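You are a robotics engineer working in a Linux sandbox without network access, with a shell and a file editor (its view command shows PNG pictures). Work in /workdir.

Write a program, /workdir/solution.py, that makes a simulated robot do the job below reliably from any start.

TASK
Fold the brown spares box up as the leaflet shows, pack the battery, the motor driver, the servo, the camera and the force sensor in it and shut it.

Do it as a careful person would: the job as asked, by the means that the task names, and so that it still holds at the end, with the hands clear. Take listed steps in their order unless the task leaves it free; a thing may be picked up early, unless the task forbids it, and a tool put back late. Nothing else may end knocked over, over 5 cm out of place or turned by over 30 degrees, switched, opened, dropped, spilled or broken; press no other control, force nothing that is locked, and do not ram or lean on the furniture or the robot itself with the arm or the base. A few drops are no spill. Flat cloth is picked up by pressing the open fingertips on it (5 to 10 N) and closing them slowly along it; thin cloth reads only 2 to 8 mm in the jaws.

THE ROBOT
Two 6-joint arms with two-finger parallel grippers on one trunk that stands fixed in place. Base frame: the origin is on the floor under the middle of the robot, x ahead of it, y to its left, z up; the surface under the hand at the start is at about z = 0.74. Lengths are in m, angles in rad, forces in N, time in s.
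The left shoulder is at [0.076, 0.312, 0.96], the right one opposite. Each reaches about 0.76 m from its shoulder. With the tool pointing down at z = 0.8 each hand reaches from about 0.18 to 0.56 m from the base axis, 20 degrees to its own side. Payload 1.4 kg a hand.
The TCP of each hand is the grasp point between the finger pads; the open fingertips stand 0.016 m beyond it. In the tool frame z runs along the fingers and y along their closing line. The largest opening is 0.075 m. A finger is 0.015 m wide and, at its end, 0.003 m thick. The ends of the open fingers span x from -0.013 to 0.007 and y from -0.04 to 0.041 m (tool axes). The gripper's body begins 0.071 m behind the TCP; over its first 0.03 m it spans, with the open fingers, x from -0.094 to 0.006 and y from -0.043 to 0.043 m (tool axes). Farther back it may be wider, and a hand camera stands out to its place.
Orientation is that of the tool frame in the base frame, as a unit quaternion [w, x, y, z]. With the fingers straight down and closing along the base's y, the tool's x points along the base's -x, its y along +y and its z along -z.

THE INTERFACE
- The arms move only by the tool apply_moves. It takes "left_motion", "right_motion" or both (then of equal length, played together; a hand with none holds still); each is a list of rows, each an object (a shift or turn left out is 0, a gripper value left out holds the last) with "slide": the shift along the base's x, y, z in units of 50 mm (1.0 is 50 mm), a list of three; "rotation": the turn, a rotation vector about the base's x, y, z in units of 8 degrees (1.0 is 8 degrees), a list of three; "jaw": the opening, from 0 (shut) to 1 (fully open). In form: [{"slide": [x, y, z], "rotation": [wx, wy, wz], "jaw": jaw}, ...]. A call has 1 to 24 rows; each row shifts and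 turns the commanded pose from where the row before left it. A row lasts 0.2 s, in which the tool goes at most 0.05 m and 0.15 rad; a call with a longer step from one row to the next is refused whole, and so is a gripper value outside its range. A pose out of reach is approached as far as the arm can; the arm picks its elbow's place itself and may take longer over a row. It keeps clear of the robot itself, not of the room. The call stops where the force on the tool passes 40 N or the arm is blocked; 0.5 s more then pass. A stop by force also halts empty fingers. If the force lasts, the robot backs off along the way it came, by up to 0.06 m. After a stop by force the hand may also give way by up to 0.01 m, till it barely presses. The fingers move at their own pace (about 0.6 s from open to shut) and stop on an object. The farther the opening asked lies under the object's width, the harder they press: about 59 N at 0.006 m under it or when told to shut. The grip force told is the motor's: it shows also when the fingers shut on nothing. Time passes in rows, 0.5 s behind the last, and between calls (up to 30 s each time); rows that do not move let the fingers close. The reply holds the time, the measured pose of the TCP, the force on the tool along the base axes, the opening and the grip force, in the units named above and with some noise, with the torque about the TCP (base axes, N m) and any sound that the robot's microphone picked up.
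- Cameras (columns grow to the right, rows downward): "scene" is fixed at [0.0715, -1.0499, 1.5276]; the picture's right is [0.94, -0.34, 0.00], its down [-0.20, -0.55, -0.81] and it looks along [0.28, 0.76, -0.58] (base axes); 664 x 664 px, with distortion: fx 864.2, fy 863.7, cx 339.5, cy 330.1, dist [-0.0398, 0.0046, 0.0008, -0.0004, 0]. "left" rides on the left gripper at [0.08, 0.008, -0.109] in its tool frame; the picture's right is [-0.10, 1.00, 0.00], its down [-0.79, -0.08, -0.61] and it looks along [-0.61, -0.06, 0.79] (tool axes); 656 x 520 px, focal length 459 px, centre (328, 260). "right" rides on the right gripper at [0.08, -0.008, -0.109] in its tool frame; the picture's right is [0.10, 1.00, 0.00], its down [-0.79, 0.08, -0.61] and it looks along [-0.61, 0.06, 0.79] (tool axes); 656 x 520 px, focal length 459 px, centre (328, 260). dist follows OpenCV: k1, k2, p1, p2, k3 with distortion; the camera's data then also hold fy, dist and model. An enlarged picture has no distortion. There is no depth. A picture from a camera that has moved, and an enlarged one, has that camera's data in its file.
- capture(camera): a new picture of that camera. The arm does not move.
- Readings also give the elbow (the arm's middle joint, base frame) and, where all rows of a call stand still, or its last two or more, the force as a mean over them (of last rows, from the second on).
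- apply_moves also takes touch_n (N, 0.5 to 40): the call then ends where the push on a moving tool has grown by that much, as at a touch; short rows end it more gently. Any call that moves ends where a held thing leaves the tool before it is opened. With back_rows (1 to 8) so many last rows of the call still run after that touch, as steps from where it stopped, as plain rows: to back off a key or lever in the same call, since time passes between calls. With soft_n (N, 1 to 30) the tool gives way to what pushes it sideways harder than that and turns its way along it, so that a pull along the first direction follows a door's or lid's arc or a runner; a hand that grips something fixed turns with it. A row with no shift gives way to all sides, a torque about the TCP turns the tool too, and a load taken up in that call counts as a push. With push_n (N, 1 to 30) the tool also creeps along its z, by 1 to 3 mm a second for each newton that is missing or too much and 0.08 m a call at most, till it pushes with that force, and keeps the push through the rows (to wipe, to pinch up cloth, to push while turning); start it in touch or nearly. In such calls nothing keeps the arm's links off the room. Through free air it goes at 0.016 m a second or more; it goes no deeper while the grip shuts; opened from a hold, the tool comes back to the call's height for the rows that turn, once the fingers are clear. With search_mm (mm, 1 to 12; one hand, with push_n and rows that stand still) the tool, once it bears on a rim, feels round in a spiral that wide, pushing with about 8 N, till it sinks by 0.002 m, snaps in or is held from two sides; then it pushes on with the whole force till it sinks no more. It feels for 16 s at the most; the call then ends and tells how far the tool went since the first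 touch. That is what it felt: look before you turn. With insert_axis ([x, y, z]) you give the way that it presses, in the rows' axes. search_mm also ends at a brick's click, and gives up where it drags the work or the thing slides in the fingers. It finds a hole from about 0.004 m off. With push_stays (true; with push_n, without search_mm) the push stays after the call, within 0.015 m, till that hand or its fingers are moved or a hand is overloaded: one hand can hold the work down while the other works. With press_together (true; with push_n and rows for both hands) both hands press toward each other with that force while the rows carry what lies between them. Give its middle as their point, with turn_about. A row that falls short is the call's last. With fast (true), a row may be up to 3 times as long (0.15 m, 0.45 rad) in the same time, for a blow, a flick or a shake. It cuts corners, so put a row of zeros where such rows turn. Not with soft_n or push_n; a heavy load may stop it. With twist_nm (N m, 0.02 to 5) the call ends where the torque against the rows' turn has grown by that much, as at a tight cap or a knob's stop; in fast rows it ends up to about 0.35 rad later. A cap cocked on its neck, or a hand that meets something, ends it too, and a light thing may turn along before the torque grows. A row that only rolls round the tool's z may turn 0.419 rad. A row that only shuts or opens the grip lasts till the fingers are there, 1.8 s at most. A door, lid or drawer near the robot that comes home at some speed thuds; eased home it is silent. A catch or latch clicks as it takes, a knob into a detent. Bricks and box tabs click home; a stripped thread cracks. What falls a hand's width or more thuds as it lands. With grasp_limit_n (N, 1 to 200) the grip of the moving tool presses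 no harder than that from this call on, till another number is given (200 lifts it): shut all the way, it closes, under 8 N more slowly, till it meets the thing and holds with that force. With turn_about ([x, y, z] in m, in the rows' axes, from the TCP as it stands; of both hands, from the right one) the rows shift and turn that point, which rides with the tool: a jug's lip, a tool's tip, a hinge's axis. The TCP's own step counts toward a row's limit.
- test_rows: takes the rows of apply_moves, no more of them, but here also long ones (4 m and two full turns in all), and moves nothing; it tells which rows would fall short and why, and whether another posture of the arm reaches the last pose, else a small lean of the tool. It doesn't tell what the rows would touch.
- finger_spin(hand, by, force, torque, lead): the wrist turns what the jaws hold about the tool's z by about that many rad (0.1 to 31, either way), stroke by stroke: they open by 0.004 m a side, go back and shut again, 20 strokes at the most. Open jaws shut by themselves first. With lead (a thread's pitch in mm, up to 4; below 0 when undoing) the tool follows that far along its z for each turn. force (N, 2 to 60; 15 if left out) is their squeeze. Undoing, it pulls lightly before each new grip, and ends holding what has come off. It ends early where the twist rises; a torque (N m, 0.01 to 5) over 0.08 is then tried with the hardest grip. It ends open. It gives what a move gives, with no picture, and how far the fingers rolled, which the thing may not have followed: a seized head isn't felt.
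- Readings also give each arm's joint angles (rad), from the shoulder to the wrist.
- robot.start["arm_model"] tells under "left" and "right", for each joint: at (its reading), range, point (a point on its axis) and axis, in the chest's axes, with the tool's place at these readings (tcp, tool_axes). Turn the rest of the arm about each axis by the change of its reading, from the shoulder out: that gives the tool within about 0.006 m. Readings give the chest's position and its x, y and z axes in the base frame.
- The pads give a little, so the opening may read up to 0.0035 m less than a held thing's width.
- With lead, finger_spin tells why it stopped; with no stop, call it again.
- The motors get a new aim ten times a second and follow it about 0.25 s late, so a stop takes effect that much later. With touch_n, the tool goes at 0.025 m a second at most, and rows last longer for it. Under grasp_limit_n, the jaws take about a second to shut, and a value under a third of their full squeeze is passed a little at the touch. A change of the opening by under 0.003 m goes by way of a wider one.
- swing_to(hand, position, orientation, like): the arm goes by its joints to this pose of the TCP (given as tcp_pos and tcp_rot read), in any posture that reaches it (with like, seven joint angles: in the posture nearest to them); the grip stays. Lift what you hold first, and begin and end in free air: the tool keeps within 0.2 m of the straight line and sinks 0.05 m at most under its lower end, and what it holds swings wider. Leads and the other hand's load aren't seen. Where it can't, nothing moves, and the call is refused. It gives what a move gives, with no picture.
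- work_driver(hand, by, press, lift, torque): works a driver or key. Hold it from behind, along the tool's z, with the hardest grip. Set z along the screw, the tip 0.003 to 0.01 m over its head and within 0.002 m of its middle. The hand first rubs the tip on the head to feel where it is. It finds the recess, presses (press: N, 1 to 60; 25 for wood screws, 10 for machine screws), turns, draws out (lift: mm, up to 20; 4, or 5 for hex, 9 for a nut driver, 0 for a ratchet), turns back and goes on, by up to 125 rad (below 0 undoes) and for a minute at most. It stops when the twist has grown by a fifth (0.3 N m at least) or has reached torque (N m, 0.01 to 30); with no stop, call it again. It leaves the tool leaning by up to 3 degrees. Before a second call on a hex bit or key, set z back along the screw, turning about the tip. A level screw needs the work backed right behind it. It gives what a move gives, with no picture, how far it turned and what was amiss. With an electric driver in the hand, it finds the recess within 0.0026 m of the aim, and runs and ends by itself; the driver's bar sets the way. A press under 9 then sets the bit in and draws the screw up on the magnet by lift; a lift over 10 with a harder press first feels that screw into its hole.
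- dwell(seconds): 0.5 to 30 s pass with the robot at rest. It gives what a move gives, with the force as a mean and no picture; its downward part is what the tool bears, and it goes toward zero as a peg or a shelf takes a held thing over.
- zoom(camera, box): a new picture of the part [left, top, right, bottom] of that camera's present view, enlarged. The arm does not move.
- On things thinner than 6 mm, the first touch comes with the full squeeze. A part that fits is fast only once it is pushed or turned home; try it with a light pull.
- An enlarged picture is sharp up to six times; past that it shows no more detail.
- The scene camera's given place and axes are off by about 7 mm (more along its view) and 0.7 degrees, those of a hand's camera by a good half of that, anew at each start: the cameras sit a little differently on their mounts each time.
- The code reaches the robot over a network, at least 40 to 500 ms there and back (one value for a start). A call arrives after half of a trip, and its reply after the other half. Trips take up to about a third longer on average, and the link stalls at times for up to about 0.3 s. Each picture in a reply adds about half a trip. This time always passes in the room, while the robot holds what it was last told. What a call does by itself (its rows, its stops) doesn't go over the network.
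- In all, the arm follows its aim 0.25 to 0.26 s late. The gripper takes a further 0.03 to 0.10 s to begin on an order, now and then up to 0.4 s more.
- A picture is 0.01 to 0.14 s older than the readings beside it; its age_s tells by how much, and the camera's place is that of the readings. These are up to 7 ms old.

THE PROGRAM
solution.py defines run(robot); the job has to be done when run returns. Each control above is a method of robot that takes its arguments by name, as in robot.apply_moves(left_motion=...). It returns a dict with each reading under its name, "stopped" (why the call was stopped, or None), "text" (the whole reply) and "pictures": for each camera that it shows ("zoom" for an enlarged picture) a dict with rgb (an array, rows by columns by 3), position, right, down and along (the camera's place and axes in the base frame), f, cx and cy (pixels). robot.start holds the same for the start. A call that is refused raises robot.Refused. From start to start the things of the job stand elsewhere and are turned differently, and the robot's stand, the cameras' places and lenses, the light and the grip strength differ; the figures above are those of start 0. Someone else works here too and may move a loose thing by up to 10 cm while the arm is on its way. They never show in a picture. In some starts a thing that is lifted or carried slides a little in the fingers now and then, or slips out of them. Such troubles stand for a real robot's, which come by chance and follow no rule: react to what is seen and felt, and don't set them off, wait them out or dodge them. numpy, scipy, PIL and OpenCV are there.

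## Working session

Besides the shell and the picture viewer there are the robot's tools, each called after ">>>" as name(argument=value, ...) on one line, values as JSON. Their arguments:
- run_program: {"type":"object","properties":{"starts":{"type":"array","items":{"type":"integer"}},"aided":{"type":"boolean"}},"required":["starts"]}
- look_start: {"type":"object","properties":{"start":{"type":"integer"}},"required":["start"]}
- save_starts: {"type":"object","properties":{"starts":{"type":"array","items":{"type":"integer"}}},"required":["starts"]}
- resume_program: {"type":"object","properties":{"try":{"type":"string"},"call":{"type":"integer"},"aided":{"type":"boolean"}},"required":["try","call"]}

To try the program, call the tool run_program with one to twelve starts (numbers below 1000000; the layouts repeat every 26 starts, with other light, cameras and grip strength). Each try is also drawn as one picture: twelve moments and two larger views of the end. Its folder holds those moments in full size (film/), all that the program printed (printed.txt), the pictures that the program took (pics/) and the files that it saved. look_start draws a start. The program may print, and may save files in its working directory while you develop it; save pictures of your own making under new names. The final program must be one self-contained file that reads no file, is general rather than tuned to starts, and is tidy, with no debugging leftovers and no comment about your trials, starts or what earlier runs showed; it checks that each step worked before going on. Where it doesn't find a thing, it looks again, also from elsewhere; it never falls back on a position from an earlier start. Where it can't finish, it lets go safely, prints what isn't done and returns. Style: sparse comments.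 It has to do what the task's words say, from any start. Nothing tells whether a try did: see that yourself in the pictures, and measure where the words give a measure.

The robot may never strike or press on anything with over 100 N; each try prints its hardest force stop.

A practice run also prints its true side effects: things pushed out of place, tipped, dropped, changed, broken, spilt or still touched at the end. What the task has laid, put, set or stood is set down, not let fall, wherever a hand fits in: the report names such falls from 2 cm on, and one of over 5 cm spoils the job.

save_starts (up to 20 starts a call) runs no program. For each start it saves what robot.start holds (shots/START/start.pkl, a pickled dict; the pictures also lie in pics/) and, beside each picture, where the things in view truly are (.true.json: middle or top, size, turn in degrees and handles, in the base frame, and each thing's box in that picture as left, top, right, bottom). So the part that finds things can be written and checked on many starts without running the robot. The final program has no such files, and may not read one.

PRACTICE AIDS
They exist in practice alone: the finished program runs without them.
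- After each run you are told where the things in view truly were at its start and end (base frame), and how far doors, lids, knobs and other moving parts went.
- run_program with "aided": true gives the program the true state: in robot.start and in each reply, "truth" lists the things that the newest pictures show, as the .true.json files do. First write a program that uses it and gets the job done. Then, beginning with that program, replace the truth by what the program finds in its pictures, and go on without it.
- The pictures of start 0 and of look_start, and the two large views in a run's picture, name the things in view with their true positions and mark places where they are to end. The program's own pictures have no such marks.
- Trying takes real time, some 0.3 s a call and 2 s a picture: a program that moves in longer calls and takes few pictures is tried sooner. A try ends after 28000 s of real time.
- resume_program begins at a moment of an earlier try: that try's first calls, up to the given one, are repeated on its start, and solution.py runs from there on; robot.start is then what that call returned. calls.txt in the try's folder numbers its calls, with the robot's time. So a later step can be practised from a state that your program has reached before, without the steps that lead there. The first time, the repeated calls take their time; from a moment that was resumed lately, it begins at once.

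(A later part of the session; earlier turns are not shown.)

```bash
cd /workdir && cat src/d_arm.py
```

```text
# The arms. Poses are those of the fingertips' middle, with the tool's axes.

DOWN = ry(180)
TIP = mm(z=16)
LOW = np.array([-148, -88, 28, -88, -88, -118])
HIGH = np.array([148, 118, 175, 88, 88, 118])
STIFFNESS = np.array([250, 230, 190, 19, 19, 11])
SAG = np.array([0.04, 0.1, 0.3])
# Spread of the errors: joint zeros, shoulder place, camera place and turn, sag.
SPREAD = np.r_[[2.0] * 6, [0.008] * 3, [0.004] * 3, [0.008] * 3, 0.7 * SAG]
# Balls (x, y, z, radius) that cover a finger and the rest of the hand.
FINGER_BALLS = np.array([(0, 2, -6, 6), (2, 4, -16, 7), (-9, 2, -16, 6), (0, 6, -30, 9), (-16, 2, -30, 7), (-2, 9, -46, 12),
                         (-24, 3, -46, 9), (-4, 11, -68, 15), (-32, 6, -68, 14)])
HAND_BALLS = np.array([(-20, 25, -105, 25), (-20, -25, -105, 25), (-68, 25, -105, 25), (-68, -25, -105, 25),
                       (-44, 0, -145, 33), (-44, 0, -185, 38), (40, 0, -130, 10), (88, 0, -135, 18)])


class Stopped(Failed):
    pass


def links(side, q):
    shoulder = shift(0.06, 0.3 * side, 0.96) @ rz(q[0]) @ shift(0.02) @ ry(q[1])
    elbow = shoulder @ shift(z=0.264) @ ry(q[2] - 90)
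    wrist = elbow @ shift(0.245, 0, 0.06) @ ry(q[3])
    cross = wrist @ shift(0.074) @ rz(-q[4])
    return np.array([shoulder, elbow, wrist, cross, cross @ rx(q[5]) @ shift(0.1663, 0, -0.044) @ ry(90)])


def joints(side, tcp):
    w = apply(tcp, (-0.044, 0, -0.1663)) - (0.06, 0.3 * side, 0.96)
    q0 = atand(w[1], w[0])
    local = rz(-q0) @ tcp
    z = local[:3, 2]
    pitch, q4 = atand(-z[2], z[0]), -atand(z[1], np.hypot(z[0], z[2]))
    y = (rz(q4) @ ry(-pitch) @ local)[:3, 1]
    r, h = np.hypot(w[0], w[1]) - 0.02 - 0.074 * cosd(pitch), w[2] + 0.074 * sind(pitch)
    a, b, d = 0.264, np.hypot(0.245, 0.06), np.hypot(r, h)
    q1 = atand(r, h) - np.degrees(np.arccos(np.clip((a * a + d * d - b * b) / (2 * a * d), -1, 1)))
    bend = np.degrees(np.arccos(np.clip((d * d - a * a - b * b) / (2 * a * b), -1, 1)))
    q2 = bend + atand(0.06, 0.245)
    return np.array([q0, q1, q2, pitch - q1 - q2 + 90, q4, atand(y[2], y[1])])


def sag_torques(side, q):
    r = links(side, np.r_[0, q[1:]])[:, 0, 3]
    places = np.array([(r[0] + r[1]) / 2, (r[1] + r[2]) / 2, r[3] + 0.45 * (r[3] - r[2])])
    return np.array([np.array([12.8, 8.8, 13.9])[i:] @ (places[i:] - r[i]) for i in range(3)])


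def apart(balls, others):
    distance = np.linalg.norm(balls[:, None, :3] - others[None, :, :3], axis=2)
    return (distance - balls[:, None, 3] - others[None, :, 3]).min()


class Arm:
    def __init__(self, rig, name):
        self.rig, self.name, self.side = rig, name, 1 if name == "left" else -1
        self.errors, self.bias = np.zeros(len(SPREAD)), np.zeros(3)
        self.mount = inv(self.read()) @ View(rig.robot.start["pictures"][name]).pose
        self.opening = min(75.0, self.width)
        self.restart()

    def restart(self):
        self.sent, self.goal, self.push, self.rows = self.read(), self.pose, np.zeros(3), []

    def read(self):
        w, *v = self.rig.readings[f"{self.name}_tcp_rot"]
        return frame(expm(unit(v) * 2 * np.arctan2(np.linalg.norm(v), w)), self.rig.readings[f"{self.name}_tcp_pos"])

    @property
    def pose(self):
        return shift(*self.bias) @ self.true(self.read(), self.errors)

    @property
    def width(self):
        return self.rig.readings[f"{self.name}_grip_width"] * 1000

    @property
    def force(self):
        return np.array(self.rig.readings[f"{self.name}_ft_force"])

    def drift(self, q, errors):
        return errors[:6] + np.r_[0, (SAG + errors[15:]) * sag_torques(self.side, q), 0, 0]

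    def true(self, tcp, errors):
        q = joints(self.side, tcp)
        return shift(*errors[6:9]) @ links(self.side, q + self.drift(q, errors))[-1] @ TIP

    def camera(self, errors):
        return inv(TIP) @ nudged(self.mount, errors[9:15])

    def posture(self, pose):
        q = joints(self.side, shift(*-self.errors[6:9] - self.bias) @ pose @ inv(TIP))
        return q - self.drift(q, self.errors)

    def placed(self, q):
        return shift(*self.errors[6:9] + self.bias) @ links(self.side, q + self.drift(q, self.errors))[-1] @ TIP

    def believed(self, pose):
        return links(self.side, self.posture(pose))[-1] @ TIP

    def slack(self, pose):
        q = self.posture(pose)
        return min((q - LOW).min(), (HIGH - q).min())

    def balls(self, pose, opening=None):
        finger = FINGER_BALLS + (0, (self.opening if opening is None else opening) / 2, 0, 0)
        hand = np.r_[finger, finger * (1, -1, 1, 1), HAND_BALLS] / 1000
        _, elbow, wrist, _, _ = links(self.side, joints(self.side, pose @ inv(TIP)))
        forearm = np.r_[np.linspace(wrist[:3, 3], elbow[:3, 3], 5), [apply(wrist, (0.07, 0, 0.06))]]
        return np.r_[np.c_[apply(pose, hand[:, :3]), hand[:, 3]], np.c_[forearm, [0.042] * 6]]

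    def order(self, pose, push):
        """The command that takes the tip to the pose and makes the soft joints push there."""
        q = self.posture(pose)
        if push.any():
            tips = np.array([(links(self.side, q + step)[-1] @ TIP)[:3, 3] for step in np.r_[[[0] * 6], np.eye(6) / 100]])
            q = q + np.degrees((tips[1:] - tips[0]) / np.radians(0.01) @ push / STIFFNESS)
        return links(self.side, np.clip(q, LOW, HIGH))[-1]

    def to(self, *poses, speed=0.17, push=(0, 0, 0)):
        """Queues an eased motion through the poses; the push (N) builds up on the way to the first."""
        poses = [self.goal, *poses]
        pushes = np.r_[[self.push], np.broadcast_to(push, (len(poses) - 1, 3))]
        steps = np.array([gap(a, b) for a, b in zip(poses, poses[1:])])
        changes = [steps[:, :3] / speed, steps[:, 3:] / 0.66, np.diff(pushes, axis=0) / 60]
        times = np.r_[0, np.cumsum(np.linalg.norm(changes, axis=2).max(0) + 1e-6)]
        pace = np.convolve(np.ones(int(np.ceil(times[-1] / ROW))), np.ones(1 + int(speed / 0.05)))
        for place in np.interp(np.cumsum(pace) / pace.sum() * times[-1], times, np.arange(len(poses))):
            i = min(int(place), len(steps) - 1)
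            s = place - i
            self.rows.append((nudged(poses[i], s * steps[i]), (1 - s) * pushes[i] + s * pushes[i + 1], self.opening))
        self.goal, self.push = poses[-1], pushes[-1]
        return self

    def step(self, pose):
        self.goal = pose
        return self.wait(1)

    def land(self, pose):
        return self.to(mm(z=8) @ pose, speed=0.14).to(pose, speed=0.021)

    def press(self, newtons):
        return self.to(self.goal, speed=0.05, push=(0, 0, -newtons))

    def jaw(self, opening, rows=0):
        self.opening = float(np.clip(opening, 0, 75))
        return self.wait(rows)

    def wait(self, rows):
        self.rows += [(self.goal, self.push, self.opening)] * rows
        return self

    def go(self, **options):
        self.rig.play(**options)
        return self

    def take(self, count):
        rows = []
        for pose, push, opening in self.rows[:count]:
            step = gap(self.sent, self.order(pose, push))
            step /= max(1, np.linalg.norm(step[:3]) / 0.049, np.linalg.norm(step[3:]) / 0.148)
            self.sent = nudged(self.sent, step)
            rows.append({"slide": (step[:3] / 0.05).tolist(), "rotation": (np.degrees(step[3:]) / 8).tolist(), "jaw": opening / 75})
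        return rows

    def view(self):
        view = View(self.rig.robot.capture(camera=self.name)["pictures"][self.name])
        view.arm, view.tcp, view.opening = self, view.pose @ inv(self.mount), self.width
        self.aim(view)
        return view

    def aim(self, view):
        tip = self.true(view.tcp, self.errors)
        view.pose = tip @ self.camera(self.errors)
        view.hide_hand(tip, view.opening)

    def trust(self, view):
        """Takes over where the fitted view says the tip is."""
        bias = gap(self.true(view.tcp, self.errors), view.pose @ inv(self.camera(self.errors)))[:3]
        self.goal, self.bias = shift(*bias - self.bias) @ self.goal, bias

    def tip_pixels(self, view, errors):
        tips = apply(inv(self.camera(errors)), [(0.006, s * (view.opening / 2000 + 0.0019), 0) for s in (-1, 1)])
        return view.centre + view.focal * tips[:, :2] / tips[:, 2:]


class Rig:
    def __init__(self, robot):
        self.robot, self.readings, self.clicks = robot, {}, 0
        self.note(robot.start)
        self.left, self.right = self.arms = Arm(self, "left"), Arm(self, "right")

    def other(self, arm):
        return self.left if arm is self.right else self.right

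    def note(self, reply):
        self.readings.update(reply, pictures=None)
        self.clicks += "click" in reply.get("text", "")

    def play(self, carrying=False, **options):
        """Runs what both arms have queued. Card easing in the jaws stops a call, too, but not the motion."""
        arms = [arm for arm in self.arms if arm.rows or arm.push.any()]
        left = max((len(arm.rows) for arm in arms), default=0)
        for arm in arms:
            arm.wait(left - len(arm.rows))
        while left:
            count = int(np.ceil(left / np.ceil(left / 24)))
            reply = self.robot.apply_moves(**{f"{arm.name}_motion": arm.take(count) for arm in arms}, **options)
            self.note(reply)
            trouble = reply["stopped"] or "hand out of reach" in reply["text"] and "an arm fell short"
            eased = re.search(r"row (\d+).*held thing left", reply["text"])
            if trouble and (carrying or not eased):
                for arm in self.arms:
                    arm.restart()
                raise Stopped(trouble)
            count = max(1, int(eased[1])) if eased else count
            left -= count
            for arm in self.arms:
                arm.rows, arm.sent = arm.rows[count:], arm.read() if eased else arm.sent

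    def rest(self, seconds):
        self.note(self.robot.dwell(seconds=seconds))

    def calibrate(self, groups):
        """Fits the arms' errors to groups of (box pose, fitted views) and returns the corrected box poses."""
        size = len(SPREAD)
        noise = np.diag(np.r_[[0.0006] * 3, [0.002] * 3] ** 2)
        whiten = {view: np.linalg.inv(np.linalg.cholesky(view.covariance[:6, :6] + noise)) for _, views in groups for view in views}

        def corrected(x):
            return [shift(*move[:2] / 20) @ pose @ rz(10 * move[2]) for (pose, _), move in zip(groups, x[2 * size:].reshape(-1, 3))]

        def misses(x):
            errors = dict(zip(self.arms, x[:2 * size].reshape(2, -1) * SPREAD))
            result = []
            for (_, views), pose in zip(groups, corrected(x)):
                for view in views:
                    arm = view.arm
                    camera = arm.true(view.tcp, errors[arm]) @ arm.camera(errors[arm])
                    result += [*whiten[view] @ gap(camera, pose @ view.in_box)]
                    for seen, due in zip(view.tips, arm.tip_pixels(view, errors[arm])):
                        result += [] if seen is None else [*(seen - due) / 0.7]
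            return np.r_[x, 2.5 * np.arcsinh(np.array(result) / 2.5)]

        guess = np.r_[self.left.errors / SPREAD, self.right.errors / SPREAD, np.zeros(3 * len(groups))]
        x = least_squares(misses, guess, method="lm", ftol=1e-3).x
        for arm, errors in zip(self.arms, x[:2 * size].reshape(2, -1) * SPREAD):
            arm.errors, arm.bias = errors, np.zeros(3)
            arm.goal = arm.true(arm.sent, errors)
        return corrected(x)
```

```bash
cd /workdir && cat src/e_bench.py
```

```text
# The bench: what is where, how to get about without touching it, and how to look at it.

BODY = np.array([(-1, -0.4, 0.8), (0.168, 0.4, 0.87)])


def off_block(balls, block):
    outside = np.maximum(block[0] - balls[:, :3], balls[:, :3] - block[1])
    return (np.linalg.norm(np.maximum(outside, 0), axis=1) + np.minimum(outside.max(1), 0) - balls[:, 3]).min()


def as_balls(points, radius):
    return np.insert(np.reshape(points, (-1, 3)), 3, radius, axis=1)


def tilted(pose, toward, deg):
    """The pose with the hand leaning about the tip toward a heading."""
    return frame((rz(toward) @ ry(deg) @ rz(-toward) @ pose)[:3, :3], pose[:3, 3])


def height(pose):
    return (pose[2, 3] - TABLE) * 1000


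class Sighting:
    """What a fitted view tells about its arm's errors."""

    def __init__(self, view, box):
        self.arm, self.tcp, self.opening, self.covariance = view.arm, view.tcp, view.opening, view.covariance
        self.centre, self.focal, self.in_box = view.centre, view.focal, inv(box.pose) @ view.pose
        self.tips = [view.fingertip(guess) if view.opening > 45 else None for guess in self.arm.tip_pixels(view, self.arm.errors)]


class Bench:
    def __init__(self, robot):
        self.rig = Rig(robot)
        self.left, self.right = self.arms = self.rig.arms
        self.box, self.lost, self.parts, self.blocks, self.groups = None, False, {}, [], []

    def clearance(self, arm, pose, opening=None, cloud=None, other=True):
        balls = arm.balls(pose, opening)
        believed = arm.balls(arm.believed(pose), opening)
        gaps = [off_block(believed, BODY), *(off_block(balls, block) for block in self.blocks)]
        gaps += [apart(balls, part.balls()) for part in self.parts.values() if part.loose]
        if cloud is not None:
            gaps += [apart(balls, as_balls(cloud, 0.003))]
        if other:
            mate = self.rig.other(arm)
            gaps += [apart(believed, mate.balls(mate.believed(mate.goal))) - 0.02]
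        return min(gaps)

    def possible(self, arm, pose, opening, other=True, cloud=None):
        other = other and self.rig.other(arm).push.any()
        return arm.slack(pose) > 1.5 and self.clearance(arm, pose, opening, cloud, other) > 0.003

    def within_reach(self, arm, pose):
        shoulder = atand(0.3 * arm.side - pose[1, 3], 0.06 - pose[0, 3])
        leans = [tilted(pose, shoulder, lean) for lean in (0, 8, 16, -8, 24, -16, 32, 40, 50, 60, 75)]
        return max(leans, key=lambda leaning: min(arm.slack(leaning), 2))

    def route(self, arm, goal):
        """The lowest way to the goal that keeps clear, and by how much it fails to."""
        cloud = self.box.cloud() if self.box else None
        wanted = min(0.014, *(self.clearance(arm, pose, cloud=cloud) - 0.002 for pose in (arm.goal, goal)))
        routes = []
        for floor, outward in [(floor, outward) for outward in (0, 0.06) for floor in (0, 50, 80, 110, 150, 200, 250)]:
            ends = [arm.posture(self.within_reach(arm, mm(z=max(0, floor - height(pose))) @ shift(outward) @ pose))
                    for pose in (arm.goal, goal)]
            steps = 2 + int(np.abs(ends[1] - ends[0]).max() / 6)
            way = [arm.placed(q) for q in np.linspace(*ends, steps)] + [goal]
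            checked = way + [blend(arm.goal, way[0], 0.5), blend(way[-2], goal, 0.5)]
            routes.append((max(0, wanted - min(self.clearance(arm, pose, cloud=cloud) for pose in checked)), way))
            if not routes[-1][0]:
                break
        return min(routes, key=lambda route: route[0])

    def travel(self, arm, goal):
        lack, way = self.route(arm, goal)
        mate = self.rig.other(arm)
        if not mate.push.any() and min(apart(arm.balls(pose), mate.balls(mate.goal)) for pose in way) < 0.04:
            self.park(mate).go()
            lack, way = self.route(arm, goal)
        if lack > 0.012:
            raise Failed(f"no clear way for the {arm.name} hand")
        return arm.to(*way, speed=0.23)

    def park(self, arm):
        return arm.to(*self.route(arm, on_table(0.3, 0.37 * arm.side) @ mm(z=200) @ DOWN)[1], speed=0.23)

    def scene(self):
        return View(self.rig.robot.capture(camera="scene")["pictures"]["scene"])

    def look(self, arm, spread=0.012, swing=4):
        """Ends the queued motion, takes a picture and updates the box and the hand's place from it."""
        self.rig.play()
        view = arm.view()
        self.lost = not self.box.track(view, spread, swing)
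        if not self.lost:
            arm.trust(view)
        return view

    def confirm(self, arm):
        """Looks just before a touch and gives the step up if the box is not where it was planned for."""
        before = self.box.pose
        self.look(arm)
        moved = gap(before, self.box.pose)
        if self.lost or np.linalg.norm(moved[:3]) > 0.018 or abs(moved[5]) > 0.1:
            self.lost = True
            raise Stopped("the box has moved")

    def vantage(self, arm, point, above, tried=()):
        """Cost and pose of the handiest new place from which the hand's camera shows the point."""
        shoulder, now = atand(0.3 * arm.side - point[1], 0.06 - point[0]), arm.posture(arm.goal)
        poses = [(lean, tilted(shift(*point), shoulder, lean) @ rz(yaw) @ mm(-0.9 * above, 0, above) @ DOWN)
                 for yaw in range(0, 360, 20) for lean in (0, 12, 24, 36)]
        costs = [lean + np.abs(arm.posture(pose) - now).max() / 3 + sum(80 * max(0, pose[:3, 0] @ old[:3, 0]) for old in tried)
                 for lean, pose in poses]
        cloud = self.box.cloud()
        for i in np.argsort(costs):
            if height(poses[i][1]) > 45 and self.possible(arm, poses[i][1], 75, cloud=cloud + (0, 0, 0.012)):
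                return costs[i], poses[i][1]
        return np.inf, None

    def face(self, point, above, tried, arms=None):
        """Brings a free hand's camera to bear on the point, from another side than those tried."""
        offers = [(*self.vantage(arm, point, above, tried), arm) for arm in arms or self.arms]
        _, pose, arm = min(offers, key=lambda offer: offer[0] + 100 * offer[2].push.any())
        if pose is None:
            raise Failed("no camera can be brought there")
        tried.append(pose)
        self.let_go(arm)
        return self.travel(arm, pose).jaw(75, 1)

    def let_go(self, arm):
        if arm.push.any():
            arm.to(mm(z=40) @ arm.goal).go()

    def measured(self, name="base"):
        """The angle of a crease, after as many looks as it takes to see it."""
        box, tried = self.box, []
        while self.lost or name in box.unseen:
            if len(tried) == 6:
                raise Failed(f"the box's {name} is not to be seen")
            if len(tried) >= 2 and name in box.unseen:
                box.doubt[name] = 30
            if self.lost:
                self.look(self.face(box.middle("base"), 130, tried), *((0.11, 30) if len(tried) > 1 else (0.03, 8)))
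            else:
                self.look(self.face(box.middle(name), 75, tried))
        return box.angle[name]

    def back_off(self):
        for arm in self.arms:
            if height(arm.goal) < 75:
                arm.jaw(arm.width + 12, 1).to(self.within_reach(arm, mm(z=80 - height(arm.goal)) @ arm.goal), speed=0.1)
        self.rig.play(grasp_limit_n=200)

    def insist(self, complaint, done, step, tries=5):
        for attempt in range(tries):
            if done():
                return
            try:
                step(attempt)
            except Stopped:
                self.back_off()
        if not done():
            raise Failed(complaint)

    def survey(self):
        start = self.rig.robot.start["pictures"]
        views = [View(start["scene"])]
        for x, y, yaw in ((0.27, 0.3, 0), (0.37, 0.3, -65)):
            for arm in self.arms:
                arm.jaw(75).to(on_table(x, y * arm.side, yaw * arm.side) @ mm(z=215) @ DOWN, speed=0.23)
            self.rig.play()
            views += [arm.view() for arm in self.arms]
        score, pose = find_blank(views)
        if score < 0.5:
            raise Failed("the blank is not to be seen")
        self.box = Box(pose)
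        x, y, _ = apply(pose, (0, 0.07, 0))
        for ahead, z, yaw, lean, opening in ((-0.06, 90, 0, -10, 75), (0, 120, 75, 12, 52), (0, 110, -75, -5, 75)):
            for arm in self.arms:
                place = on_table(np.clip(x, 0.39, 0.45) + ahead, np.clip(y, -0.05, 0.08) + 0.15 * arm.side - 0.03 * sind(yaw))
                arm.jaw(opening).to(self.within_reach(arm, place @ mm(z=z) @ rx(lean) @ rz(yaw) @ DOWN), speed=0.23)
            self.rig.play()
            views += [arm.view() for arm in self.arms]
        self.calibrate(views[1:])
        return views

    def calibrate(self, views):
        for spread, swing, camera, reaches in ((0.06, 12, (0.015, 4), (25, 25, 15, 10, 6, 4, 3, 3)),
                                               (0.02, 3, (0.015, 4), (15, 10, 6, 4, 3, 3))):
            pose, good = self.box.pose, []
            for view in views:
                self.box.pose = pose
                view.arm.aim(view)
                self.box.fit(view, spread, swing, camera, reaches)
                due, found = self.box.fit(view, 1e-4, 0.01, camera, (3,))
                if found.sum() > max(60, 0.8 * due.sum()):
                    good.append(Sighting(view, self.box))
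            if min(sum(view.arm is arm for view in good) for arm in self.arms) < 1:
                raise Failed("the blank's edges are not to be seen")
            self.groups = [(pose, good)]
            self.box.pose, = self.rig.calibrate(self.groups)
        for view in views:
            view.arm.aim(view)
```

```bash
cd /workdir && cat src/g_fold.py; cat exp/f4.py; cat exp/rec.py; cat mk lg
```

```text
# Folding.

FRONT = ("front wall", "wall top", "inner wall")


class Stance:
    """A hand with its jaws across a crease. Places are in mm in the crease's frame; a positive lean is inward."""

    def __init__(self, box, arm, name, along, flip, sway):
        self.box, self.arm, self.name, self.along = box, arm, name, -along * np.sign(flip)
        self.grip = rx(sway) @ rz(flip) @ DOWN
        self.cost = 0.25 * abs(sway) + 0.06 * abs(along)
        self.renew()

    def renew(self):
        self.hinge = self.box.hinge(self.name)

    def at(self, x, z, lean, beside=0.0):
        return self.hinge @ mm(x, self.along, z) @ ry(-lean) @ mm(beside) @ self.grip


class Folder(Bench):
    def nearer(self, end):
        """The hand on the side of the lid (1) or of the front wall (-1)."""
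        return self.left if end * self.box.pose[1, 1] > 0 else self.right

    def stances(self, name, arms, sways):
        places = (16,) if name == "wall top" else (0, -25, 25) if "wing" in name else (0, -25, 25, -50, 50)
        stances = [Stance(self.box, arm, name, *rest) for arm in arms for rest in itertools.product(places, (90, -90), sways)]
        return sorted(stances, key=lambda stance: stance.cost)

    def bear(self, arm, newtons):
        """Presses down until the reading shows about that force."""
        arm.press(0.6 * newtons).go()
        for _ in range(3):
            lack = newtons - arm.force[2]
            if -7 < lack < 4:
                break
            arm.press(np.clip(0.7 * lack - arm.push[2], 0.3 * newtons, 1.3 * newtons)).go()

    def standing(self):
        cloud = self.box.cloud()
        return np.r_[cloud[cloud[:, 2] > TABLE + 0.008], [(0, 0, 0)]]

    def hold_for(self, worker, ways, spots):
        """Pins the blank with the other hand at one of the spots and returns which way then suits the worker."""
        holder, standing, swept, holds = self.rig.other(worker), self.standing(), [], []
        for number, (cost, opening, way) in enumerate(ways):
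            if len(swept) < 12 and all(self.possible(worker, pose, opening, other=False) for pose in way):
                swept.append((cost, np.concatenate([worker.balls(worker.believed(pose), opening) for pose in way]), number))
        for (cost, x, y), yaw, lean in itertools.product(spots, range(0, 360, 30), (0, -15, 15, -30, 30)):
            place = mm(x, y, 3) @ rz(yaw) @ ry(lean) @ DOWN
            pose = self.box.pose @ place
            if all(self.possible(holder, mm(z=z) @ pose, 85, False, standing) for z in (0, 40)):
                holds.append((cost + 0.2 * abs(lean), holder.balls(holder.believed(pose), 75), place))
        if holder.push.any():
            holds.append((-25, holder.balls(holder.believed(holder.goal), 75), None))
        if not swept or not holds:
            raise Failed("the hands cannot both reach the blank")
        (_, one, number), (_, two, place) = min(itertools.product(swept, holds), key=lambda pair: (
            pair[0][0] + pair[1][0] + 2000 * max(0, 0.038 - apart(pair[0][1], pair[1][1]))))
        print('hold', len(swept), len(holds), f'{apart(one, two):.3f}', ways[number][0], place is None)
        if place is not None:
            self.let_go(worker)
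            self.let_go(holder)
            self.confirm(self.travel(holder.jaw(75), mm(z=40) @ self.box.pose @ place))
            self.bear(holder.land(self.box.pose @ place), 22)
        return number

    def drag(self, goal):
        """Slides the blank toward the goal under lightly pressed fingertips."""
        box, standing = self.box, self.standing()
        for arm in self.arms:
            self.let_go(arm)
        grips = sorted((100 * (1 - share) + abs(lean) + 0.1 * np.hypot(x, y - 60), share, x, y, yaw, lean) for share, x, y, yaw, lean
                       in itertools.product((1, 0.5), (0, -45, 45), (0, 60, 120, 200), range(0, 360, 30), (0, -15, 15, -30, 30)))
        for (_, share, x, y, yaw, lean), arm in itertools.product(grips, self.arms):
            grip, end = mm(x, y, 3) @ rz(yaw) @ ry(lean) @ DOWN, blend(box.pose, goal, share)
            poses = [mm(z=z) @ pose @ grip for pose in (box.pose, end) for z in (0, 40)]
            if all(arm.slack(pose) > 6 and self.possible(arm, pose, 75) for pose in poses):
                if self.possible(arm, poses[0], 85, cloud=standing):
                    break
        else:
            raise Failed("the blank is out of reach")
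        self.park(self.rig.other(arm)).go()
        self.confirm(self.travel(arm.jaw(75), poses[1]))
        arm.land(box.pose @ grip).press(7).go()
        held, aim = inv(box.pose) @ arm.pose, end @ grip
        self.lost = True
        for _ in range(3):
            arm.to(aim, speed=0.08, push=arm.push).go()
            now = arm.pose @ inv(held)
            box.pose = on_table(*now[:2, 3], heading(now))
            aim = blend(box.pose, end, 0.8) @ inv(box.pose) @ aim
        lifted = self.within_reach(arm, mm(z=90) @ box.pose @ grip)
        self.look(arm.to(box.pose @ grip).to(lifted), 0.03, 8)

    def pry(self, name, width):
        """Lifts a flat panel's edge: one finger holds the blank down, the other bites the edge, the hand rolls."""
        for arm in self.arms:
            self.let_go(arm)
        best = (-np.inf, None, None)
        for stance in self.stances(name, self.arms, (0, -8, 8, -16, 16)):
            poses = {lean: stance.at(width - 70, 1.5 + 30 * (lean < 0), lean, 36) for lean in range(-2, 39, 4)}
            leans = list(itertools.takewhile(lambda lean: self.possible(stance.arm, poses[lean], 75), poses))
            if leans:
                ease = min(15, *(stance.arm.slack(poses[lean]) for lean in leans)) / 5
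                best = max(best, (leans[-1] - stance.cost + ease, stance, leans[-1]), key=lambda entry: entry[0])
            if best[0] > 40 - stance.cost:
                break
        _, stance, lean = best
        if stance is None:
            raise Failed(f"the {name} is out of reach")
        arm = stance.arm
        print('pry', name, arm.name, stance.along, stance.cost, lean)
        self.confirm(self.travel(arm.jaw(75), stance.at(width - 32, 28, -4)))
        stance.renew()
        self.bear(arm.land(stance.at(width - 32, 0.5, -3.5)), 25)
        arm.jaw(width + 4).step(stance.at(width - 32, 0, -2)).wait(2).go(grasp_limit_n=15)
        heel, behind = width - 32 - arm.width / 2, arm.width - width
        for roll in np.linspace(0, lean, 7)[1:]:
            span = np.sqrt(width ** 2 - (behind * sind(roll)) ** 2) + behind * cosd(roll)
            arm.step(stance.at(heel, 1 - roll / 9, roll, span / 2)).jaw(width - 10)
        self.box.expect(name, 16, 6)
        arm.wait(2).go()
        self.look(arm.jaw(75, 1).to(stance.at(width - 32, 35, 0)).go(grasp_limit_n=200))

    @staticmethod
    def scoop(stance, x, z, depth):
        """Brings the outer fingertip under a raised edge and shuts the jaws over it."""
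        arm = stance.arm.land(stance.at(x + 5 - depth * sind(8), z - depth, -8, -22))
        return arm.to(stance.at(x - depth * sind(8), z - depth, -8, -8), speed=0.12).jaw(0, 1)

    def fold_over(self, name, angle, newtons, seconds):
        """Raises a pried panel and presses it far past upright, so that it springs back to about a right angle."""
        box, width, start = self.box, PANELS[name].width, self.box.angle[name]
        on_lid = PANELS[name].parent == "lid"
        arm = self.nearer(1 if on_lid else -1)
        x, z = width * cosd(start), width * sind(start)
        depth = min(z, 11)
        radius = width - depth

        def arc(stance, a, r=radius):
            return stance.at(r * cosd(a) + 1.5 * sind(a), r * sind(a) - 1.5 * cosd(a), -5, -15)

        def hover(stance):
            return stance.at(x + (5 if start < 50 else 12), z + 12, -8, -22)

        stances = self.stances(name, [arm], (0, -10, 10, -20, 20, -30, 30))
        ways = [(stance.cost, 45, [hover(stance), arc(stance, 90, width + 12), arc(stance, angle)]) for stance in stances]
        stance = stances[self.hold_for(arm, ways, [(abs(x) / 10, x, 10 if on_lid else 165) for x in (-30, 0, 30)])]
        stance.renew()
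        self.travel(arm.jaw(45), hover(stance))
        if start < 50:
            rising = [stance.at((width - depth / sind(a) / 2) * cosd(a), width * sind(a) - depth, -2) for a in (45, 60, 75, 90)]
            self.scoop(stance, x, z, depth).to(*rising, speed=0.06).jaw(30)
        else:
            arm.to(stance.at(x + 10, z - depth, -8, -22), speed=0.12).jaw(30)
        box.expect(name, 0.57 * angle, 8)
        for ear in (panel.name for panel in PANELS.values() if panel.parent == name):
            box.expect(ear, -15, 10)
        arm.to(*(arc(stance, a) for a in (105, 120, min(angle, 135))), speed=0.06)
        arm.to(arc(stance, angle), speed=0.04, push=-0.7 * newtons * (0.2 * stance.hinge[:3, 0] + (0, 0, 1))).go()
        if newtons:
            arm.to(arm.goal, speed=0.04, push=arm.push * np.clip(2 - arm.force[2] / newtons, 0.6, 1.6)).go()
        self.rig.rest(seconds)
        self.look(arm.to(arc(stance, 120), arc(stance, 90), arc(stance, 70, width + 20)).jaw(75).to(
            self.within_reach(arm, stance.at(0, width + 35, 0))))

    def fold_ear(self, name, stop):
        """Takes the ear loosely between the fingers and turns it in with the wrist."""
        box, end, start = self.box, 1 if "back" in name else -1, self.box.angle[name]
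        arm = self.nearer(end)

        def way(ahead, short, flip, sway):
            poses = []
            for angle, lead in [(start, ahead), *((angle, 0) for angle in np.linspace(start + 30, stop - short, 6))]:
                now, aimed = (box.frame(name, {name: a}) @ PANELS[name].hinge for a in (angle, angle + lead))
                over = rx(-90 if now[2, 1] > 0 else 90) @ mm(28 if flip == 0 else 36, 0, 4) @ ry(sway) @ rz(flip) @ DOWN
                poses.append(frame((aimed @ over)[:3, :3], (now @ over)[:3, 3]))
            return [mm(z=30) @ poses[0], *poses]

        styles = sorted((0.3 * ahead + 0.5 * short + 0.3 * abs(sway), ahead, short, flip, sway)
                        for ahead, short, flip, sway in itertools.product((0, 25), (0, 20), (0, 180), (0, -12, 12)))
        spots = [(0.05 * y, x, -end * y) for x in (-35, 0, 35) for y in (30, 115, 160)]
        style = styles[self.hold_for(arm, [(style[0], 15, way(*style[1:])) for style in styles], spots)]
        hover, low, *turning = way(*style[1:])
        self.travel(arm.jaw(34), hover)
        box.expect(name, 68, 8)
        arm.to(low, speed=0.12).jaw(5, 1).to(*turning).wait(6).go()
        arm.to(*turning[-2:2:-1]).jaw(20).to(self.within_reach(arm, mm(z=45) @ turning[3]))

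    def front_spot(self, angles, radius, outward=1.5):
        T = inv(self.box.hinge("front wall")) @ self.box.frame("inner wall", zip(FRONT, angles))
        return apply(T, np.array([0, -141.4 - radius, -outward]) / 1000)[::2] * 1000

    def front_stance(self):
        arm = self.nearer(-1)
        stances = self.stances("front wall", [arm], (0, -10, 10))
        ways = [(stance.cost, 50, [stance.at(80, 60, -20), stance.at(20, 90, -10), stance.at(-20, 55, 0), stance.at(0, 20, 12)])
                for stance in stances]
        stance = stances[self.hold_for(arm, ways, [(abs(x) / 5 + y / 4, x, y) for x in (-30, 0, 30) for y in (40, 60, 115)])]
        stance.renew()
        return stance

    def raise_front(self):
        stance = self.front_stance()
        x, z = self.front_spot([self.box.angle[name] for name in FRONT], 46, 0)
        depth = min(z, 14)
        way = [stance.at(*self.front_spot(angles, 46 - depth, 0), -8)
               for angles in ((0, 28, 20), (0, 42, 28), (15, 36, 28), (35, 26, 18), (50, 18, 12), (25, 24, 14))]
        self.travel(stance.arm.jaw(45), stance.at(x + 5, z + 12, -8, -22))
        for name, angle in zip(FRONT, (10, 22, 10)):
            self.box.expect(name, angle, 6)
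        self.look(self.scoop(stance, x, z, depth).to(*way, speed=0.06).jaw(50, 1).to(stance.at(75, 100, -20)))

    def roll_front(self):
        """Sweeps the front wall up and the inner wall over the ears, and squeezes them until the tabs click home."""
        box, stance, clicks = self.box, self.front_stance(), self.rig.clicks
        arm, now = stance.arm, np.array([box.angle[name] for name in FRONT])
        x, z = self.front_spot(now, 39, 12)
        self.travel(arm.jaw(45), stance.at(x + 12, z + 28, -20, 25)).to(stance.at(x + 8 * (now.sum() < 90), z, -20, 25))
        way = ((now, -20), ((30, 26, 16), -20), ((50, 34, 18), -20), ((68, 42, 22), -15), ((78, 48, 26), -8), ((84, 58, 36), 0))
        arm.to(*(stance.at(*self.front_spot(np.maximum(angles, now), 38), lean, 24) for angles, lean in way), speed=0.06)
        for name, angle in zip(FRONT, (52, 35, 50)):
            box.expect(name, angle, 10)
        arm.go()
        for _ in range(20):
            z = (inv(stance.hinge) @ arm.pose)[2, 3] * 1000
            dip = np.degrees(np.arcsin(np.clip((51 - z) / 36, -1, 1)))
            if dip > 35:
                break
            opening = 9 + 35 * cosd(dip + 14)
            arm.jaw(opening).to(stance.at(5 - opening / 2, z - 11, 0), speed=0.03).go()
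        else:
            raise Stopped("the inner wall sticks on the ears")
        arm.jaw(20).to(stance.at(-15, 18, 2, 10), speed=0.03).go()
        arm.jaw(0).to(stance.at(-8.5, 12, 4, 6), speed=0.03).wait(3).go(grasp_limit_n=15)
        for lean in (10, 17, 24):
            if self.rig.clicks == clicks:
                arm.to(stance.at(-8, 10, lean, (5 + 20 * sind(lean)) / cosd(lean)), push=(0, 0, -8)).go(grasp_limit_n=200)
        if self.rig.clicks > clicks:
            for name in (*FRONT, "left front ear", "right front ear", "left side", "right side"):
                box.expect(name, 90, 2)
        self.look(arm.jaw(40).to(stance.at(-3.5, 24, 0)).to(stance.at(0, 95, 0)).jaw(75, 1).go(grasp_limit_n=200))

    def lift_edge(self, name, width):
        self.insist(f"the {name} would not lift", lambda: width * sind(min(self.measured(name), 90)) > 10.5,
                    lambda attempt: self.pry(name, width), tries=8)

    def stand_up(self, name, least, angle, newtons):
        def step(attempt):
            self.lift_edge(name, PANELS[name].width)
            self.fold_over(name, angle + 4 * attempt, newtons and newtons + 2 * attempt, 2 + attempt)

        self.insist(f"the {name} would not stay up", lambda: self.measured(name) > least, step)

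    def fold_tray(self):
        sides = ("right side", "left side")
        for name in sides:
            self.lift_edge(name, PANELS[name].width)
        for name in sides:
            self.stand_up(name, 85, 150, 19)
        for name in ("left front ear", "right front ear", "right back ear", "left back ear"):
            self.insist(f"the {name} would not stay in", lambda: self.box.angle[name] > 55 and self.measured(name) > 55,
                        lambda attempt: self.fold_ear(name, 145))

        def roll(attempt):
            def step(attempt):
                self.lift_edge("wall top", 53)
                self.raise_front()

            self.insist("the front wall would not rise", lambda: sum(map(self.measured, FRONT)) > 28, step)
            self.roll_front()

        self.insist("the inner wall's tabs would not go home", lambda: sum(map(self.measured, FRONT)) > 255, roll, tries=2)

    def fold_lid(self):
        for name in ("right wing", "flap", "left wing"):
            self.lift_edge(name, PANELS[name].width)
        for name in ("left wing", "right wing"):
            self.stand_up(name, 86, 155, 0)
        self.stand_up("flap", 70, 140, 0)


def run(robot):
    b=Folder(robot);b.survey()
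    if b.box.pose[0,3]>0.4: b.drag(on_table(0.385,0.03,0))
    b.fold_tray();b.fold_lid()
    for a in b.arms: b.let_go(a);b.park(a).go()
    b.scene()


import pickle as _pk, builtins as _bi, traceback as _tb
np.set_printoptions(precision=2,suppress=True,linewidth=200)
_LOG=open('log.txt','w')
def print(*a,**k):
    _bi.print(*a,**k,file=_LOG); _LOG.flush()
def _f(v): return ','.join(f'{x:.0f}' for x in v)
def _tn(n): return n[17:].replace('lid wing','wing').replace('lid flap','flap')
def _ab(n): return n if ' ' not in n else ''.join(w[0] for w in n.split())
class Rec:
    def __init__(s,robot):
        s._r=robot; s.start=robot.start; s.Refused=robot.Refused; s.log=[]; s.n=0; s.ang={}; s.shown={}; s.box=None; s._add('start',{},robot.start)
    def _add(s,name,kw,r):
        d={k:v for k,v in r.items() if k!='pictures'}
        d['pictures']={c:{k:v for k,v in p.items() if k!='rgb'} for c,p in r.get('pictures',{}).items()}
        s.log.append((name,kw,d)); s.reply=r
        s.fresh=[_tn(t['name']) for t in r.get('truth',[])]
        for t in r.get('truth',[]):
            if 'now' in t and t['name'].startswith('brown'): s.ang[_tn(t['name'])]=t['now']
            if t['name']=='brown spares box': s.box=t
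        if name in('apply_moves','dwell'):
            ex=[l for l in r['text'].split('\n') if not l.startswith(('left_','right_','chest','t:','left joints','right joints','stops so far'))]
            if ex: print('   !!',s.n,ex)
    def news(s):
        o=[f"box {_f(np.r_[np.array(s.box['centre'][:2])*1e3,s.box['yaw']])}"+(f"/tilt{s.box['tilt']}" if s.box['tilt'] else '')] if s.box else []
        for k,v in s.ang.items():
            if abs(v-s.shown.get(k,0))>0.9: s.shown[k]=v;o.append(f'{_ab(k)}={v:.0f}')
        return ' '.join(o)
    def __getattr__(s,name):
        f=getattr(s._r,name)
        def g(**kw):
            r=f(**kw); s.n+=1; s._add(name,kw,r); return r
        return g
_play=Rig.play
def _p(s,**k):
    arms=[a for a in s.arms if a.rows]
    try: _play(s,**k)
    finally:
        B=inv(_BOX[0].pose) if _BOX else np.eye(4)
        print(f"#{s.robot.n} t{s.readings['t']:.0f}",*[f"{a.name[0]} {_f((B@a.goal)[:3,3]*1e3)} d {_f((B@a.pose-B@a.goal)[:3,3]*1e3)} F {_f(B[:3,:3]@a.force)} w{a.width:.1f}"+(f' LIM{a.slack(a.goal):.0f}' if a.slack(a.goal)<0 else '') for a in arms],'|',s.robot.news())
        if _BENCH:
            f=_io.BytesIO();_P(f).dump(_BENCH[0]);_STATES[s.robot.n]=f.getvalue()
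Rig.play=_p
import io as _io, base64 as _b64
_STATES={};_BENCH=[]
class _P(_pk.Pickler):
    def persistent_id(s,o):
        if isinstance(o,Rec): return 'robot'
        if isinstance(o,type) and globals().get(o.__name__) is o and o.__module__==Rig.__module__: return o.__name__
class _U(_pk.Unpickler):
    def persistent_load(s,k): return _ROB[0] if k=='robot' else globals()[k]
_binit=Bench.__init__
def _bi2(s,r): _binit(s,r);_BENCH[:]=[s]
Bench.__init__=_bi2
def resumed(robot):
    b=_U(_io.BytesIO(_b64.b64decode(_STATE))).load();_BENCH[:]=[b];_BOX[:]=[b.box];robot.n=_CALL;b.rig.readings=dict(robot.start)
    return b
_FITS=[];_BOX=[];_ROB=[]
_fit=Box.fit
def _ft(s,view,*a,**k):
    un=[n for n in NAMES if s.doubt[n]>2.5]; p0=view.pose
    pre=(s.pose,dict(s.angle),dict(s.doubt))
    due,found=_fit(s,view,*a,**k);_BOX[:]=[s];R=_ROB[0]
    if len(a)<3:
        _FITS.append(dict(n=R.n,i=len(R.log)-1,pre=pre,cam0=p0,args=a,post=(s.pose,dict(s.angle),dict(s.doubt)),cam=view.pose,free=np.packbits(view.free),truth=dict(R.ang),fresh=R.fresh,box=R.box))
    if len(a)<3: print(f"  #{R.n} fit {found.sum():.0f}/{due.sum():.0f} box {_f(s.pose[:2,3]*1e3)},{heading(s.pose):.1f} cam {_f(gap(p0,view.pose)*1e3)}",*[f"{_ab(n)}={s.angle[n]:.0f}~{s.doubt[n]:.0f}"+(f"({R.ang[n]:.0f})" if n in R.fresh else '') for n in NAMES[1:] if n in un or n in R.fresh and abs(s.angle[n]-R.ang[n])>4])
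    return due,found
Box.fit=_ft
_run=run
def run(robot):
    R=Rec(robot);_ROB[:]=[R]
    try: _run(R)
    except Exception:
        print(_tb.format_exc())
    finally: _pk.dump(R.log,open('log.pkl','wb'));_pk.dump(_STATES,open('states.pkl','wb'));_pk.dump(_FITS,open('fits.pkl','wb'))
#!/bin/bash
# mk NAME [RUNDIRPREFIX CALL]
cat src/[a-y]_*.py exp/$1.py exp/rec.py > solution.py
[ -n "$2" ] && python3 - <<P >> solution.py
import pickle,glob,base64
S=pickle.load(open(glob.glob('runs/$2*')[0]+'/states.pkl','rb'))
print('_CALL=$3;_STATE=',base64.b64encode(S[$3]))
P
python3 -m py_compile solution.py
#!/bin/bash
d=$(ls -d runs/${1}* | tail -1); cut -c1-220 $d/log.txt | tail -n ${2:-200}
```

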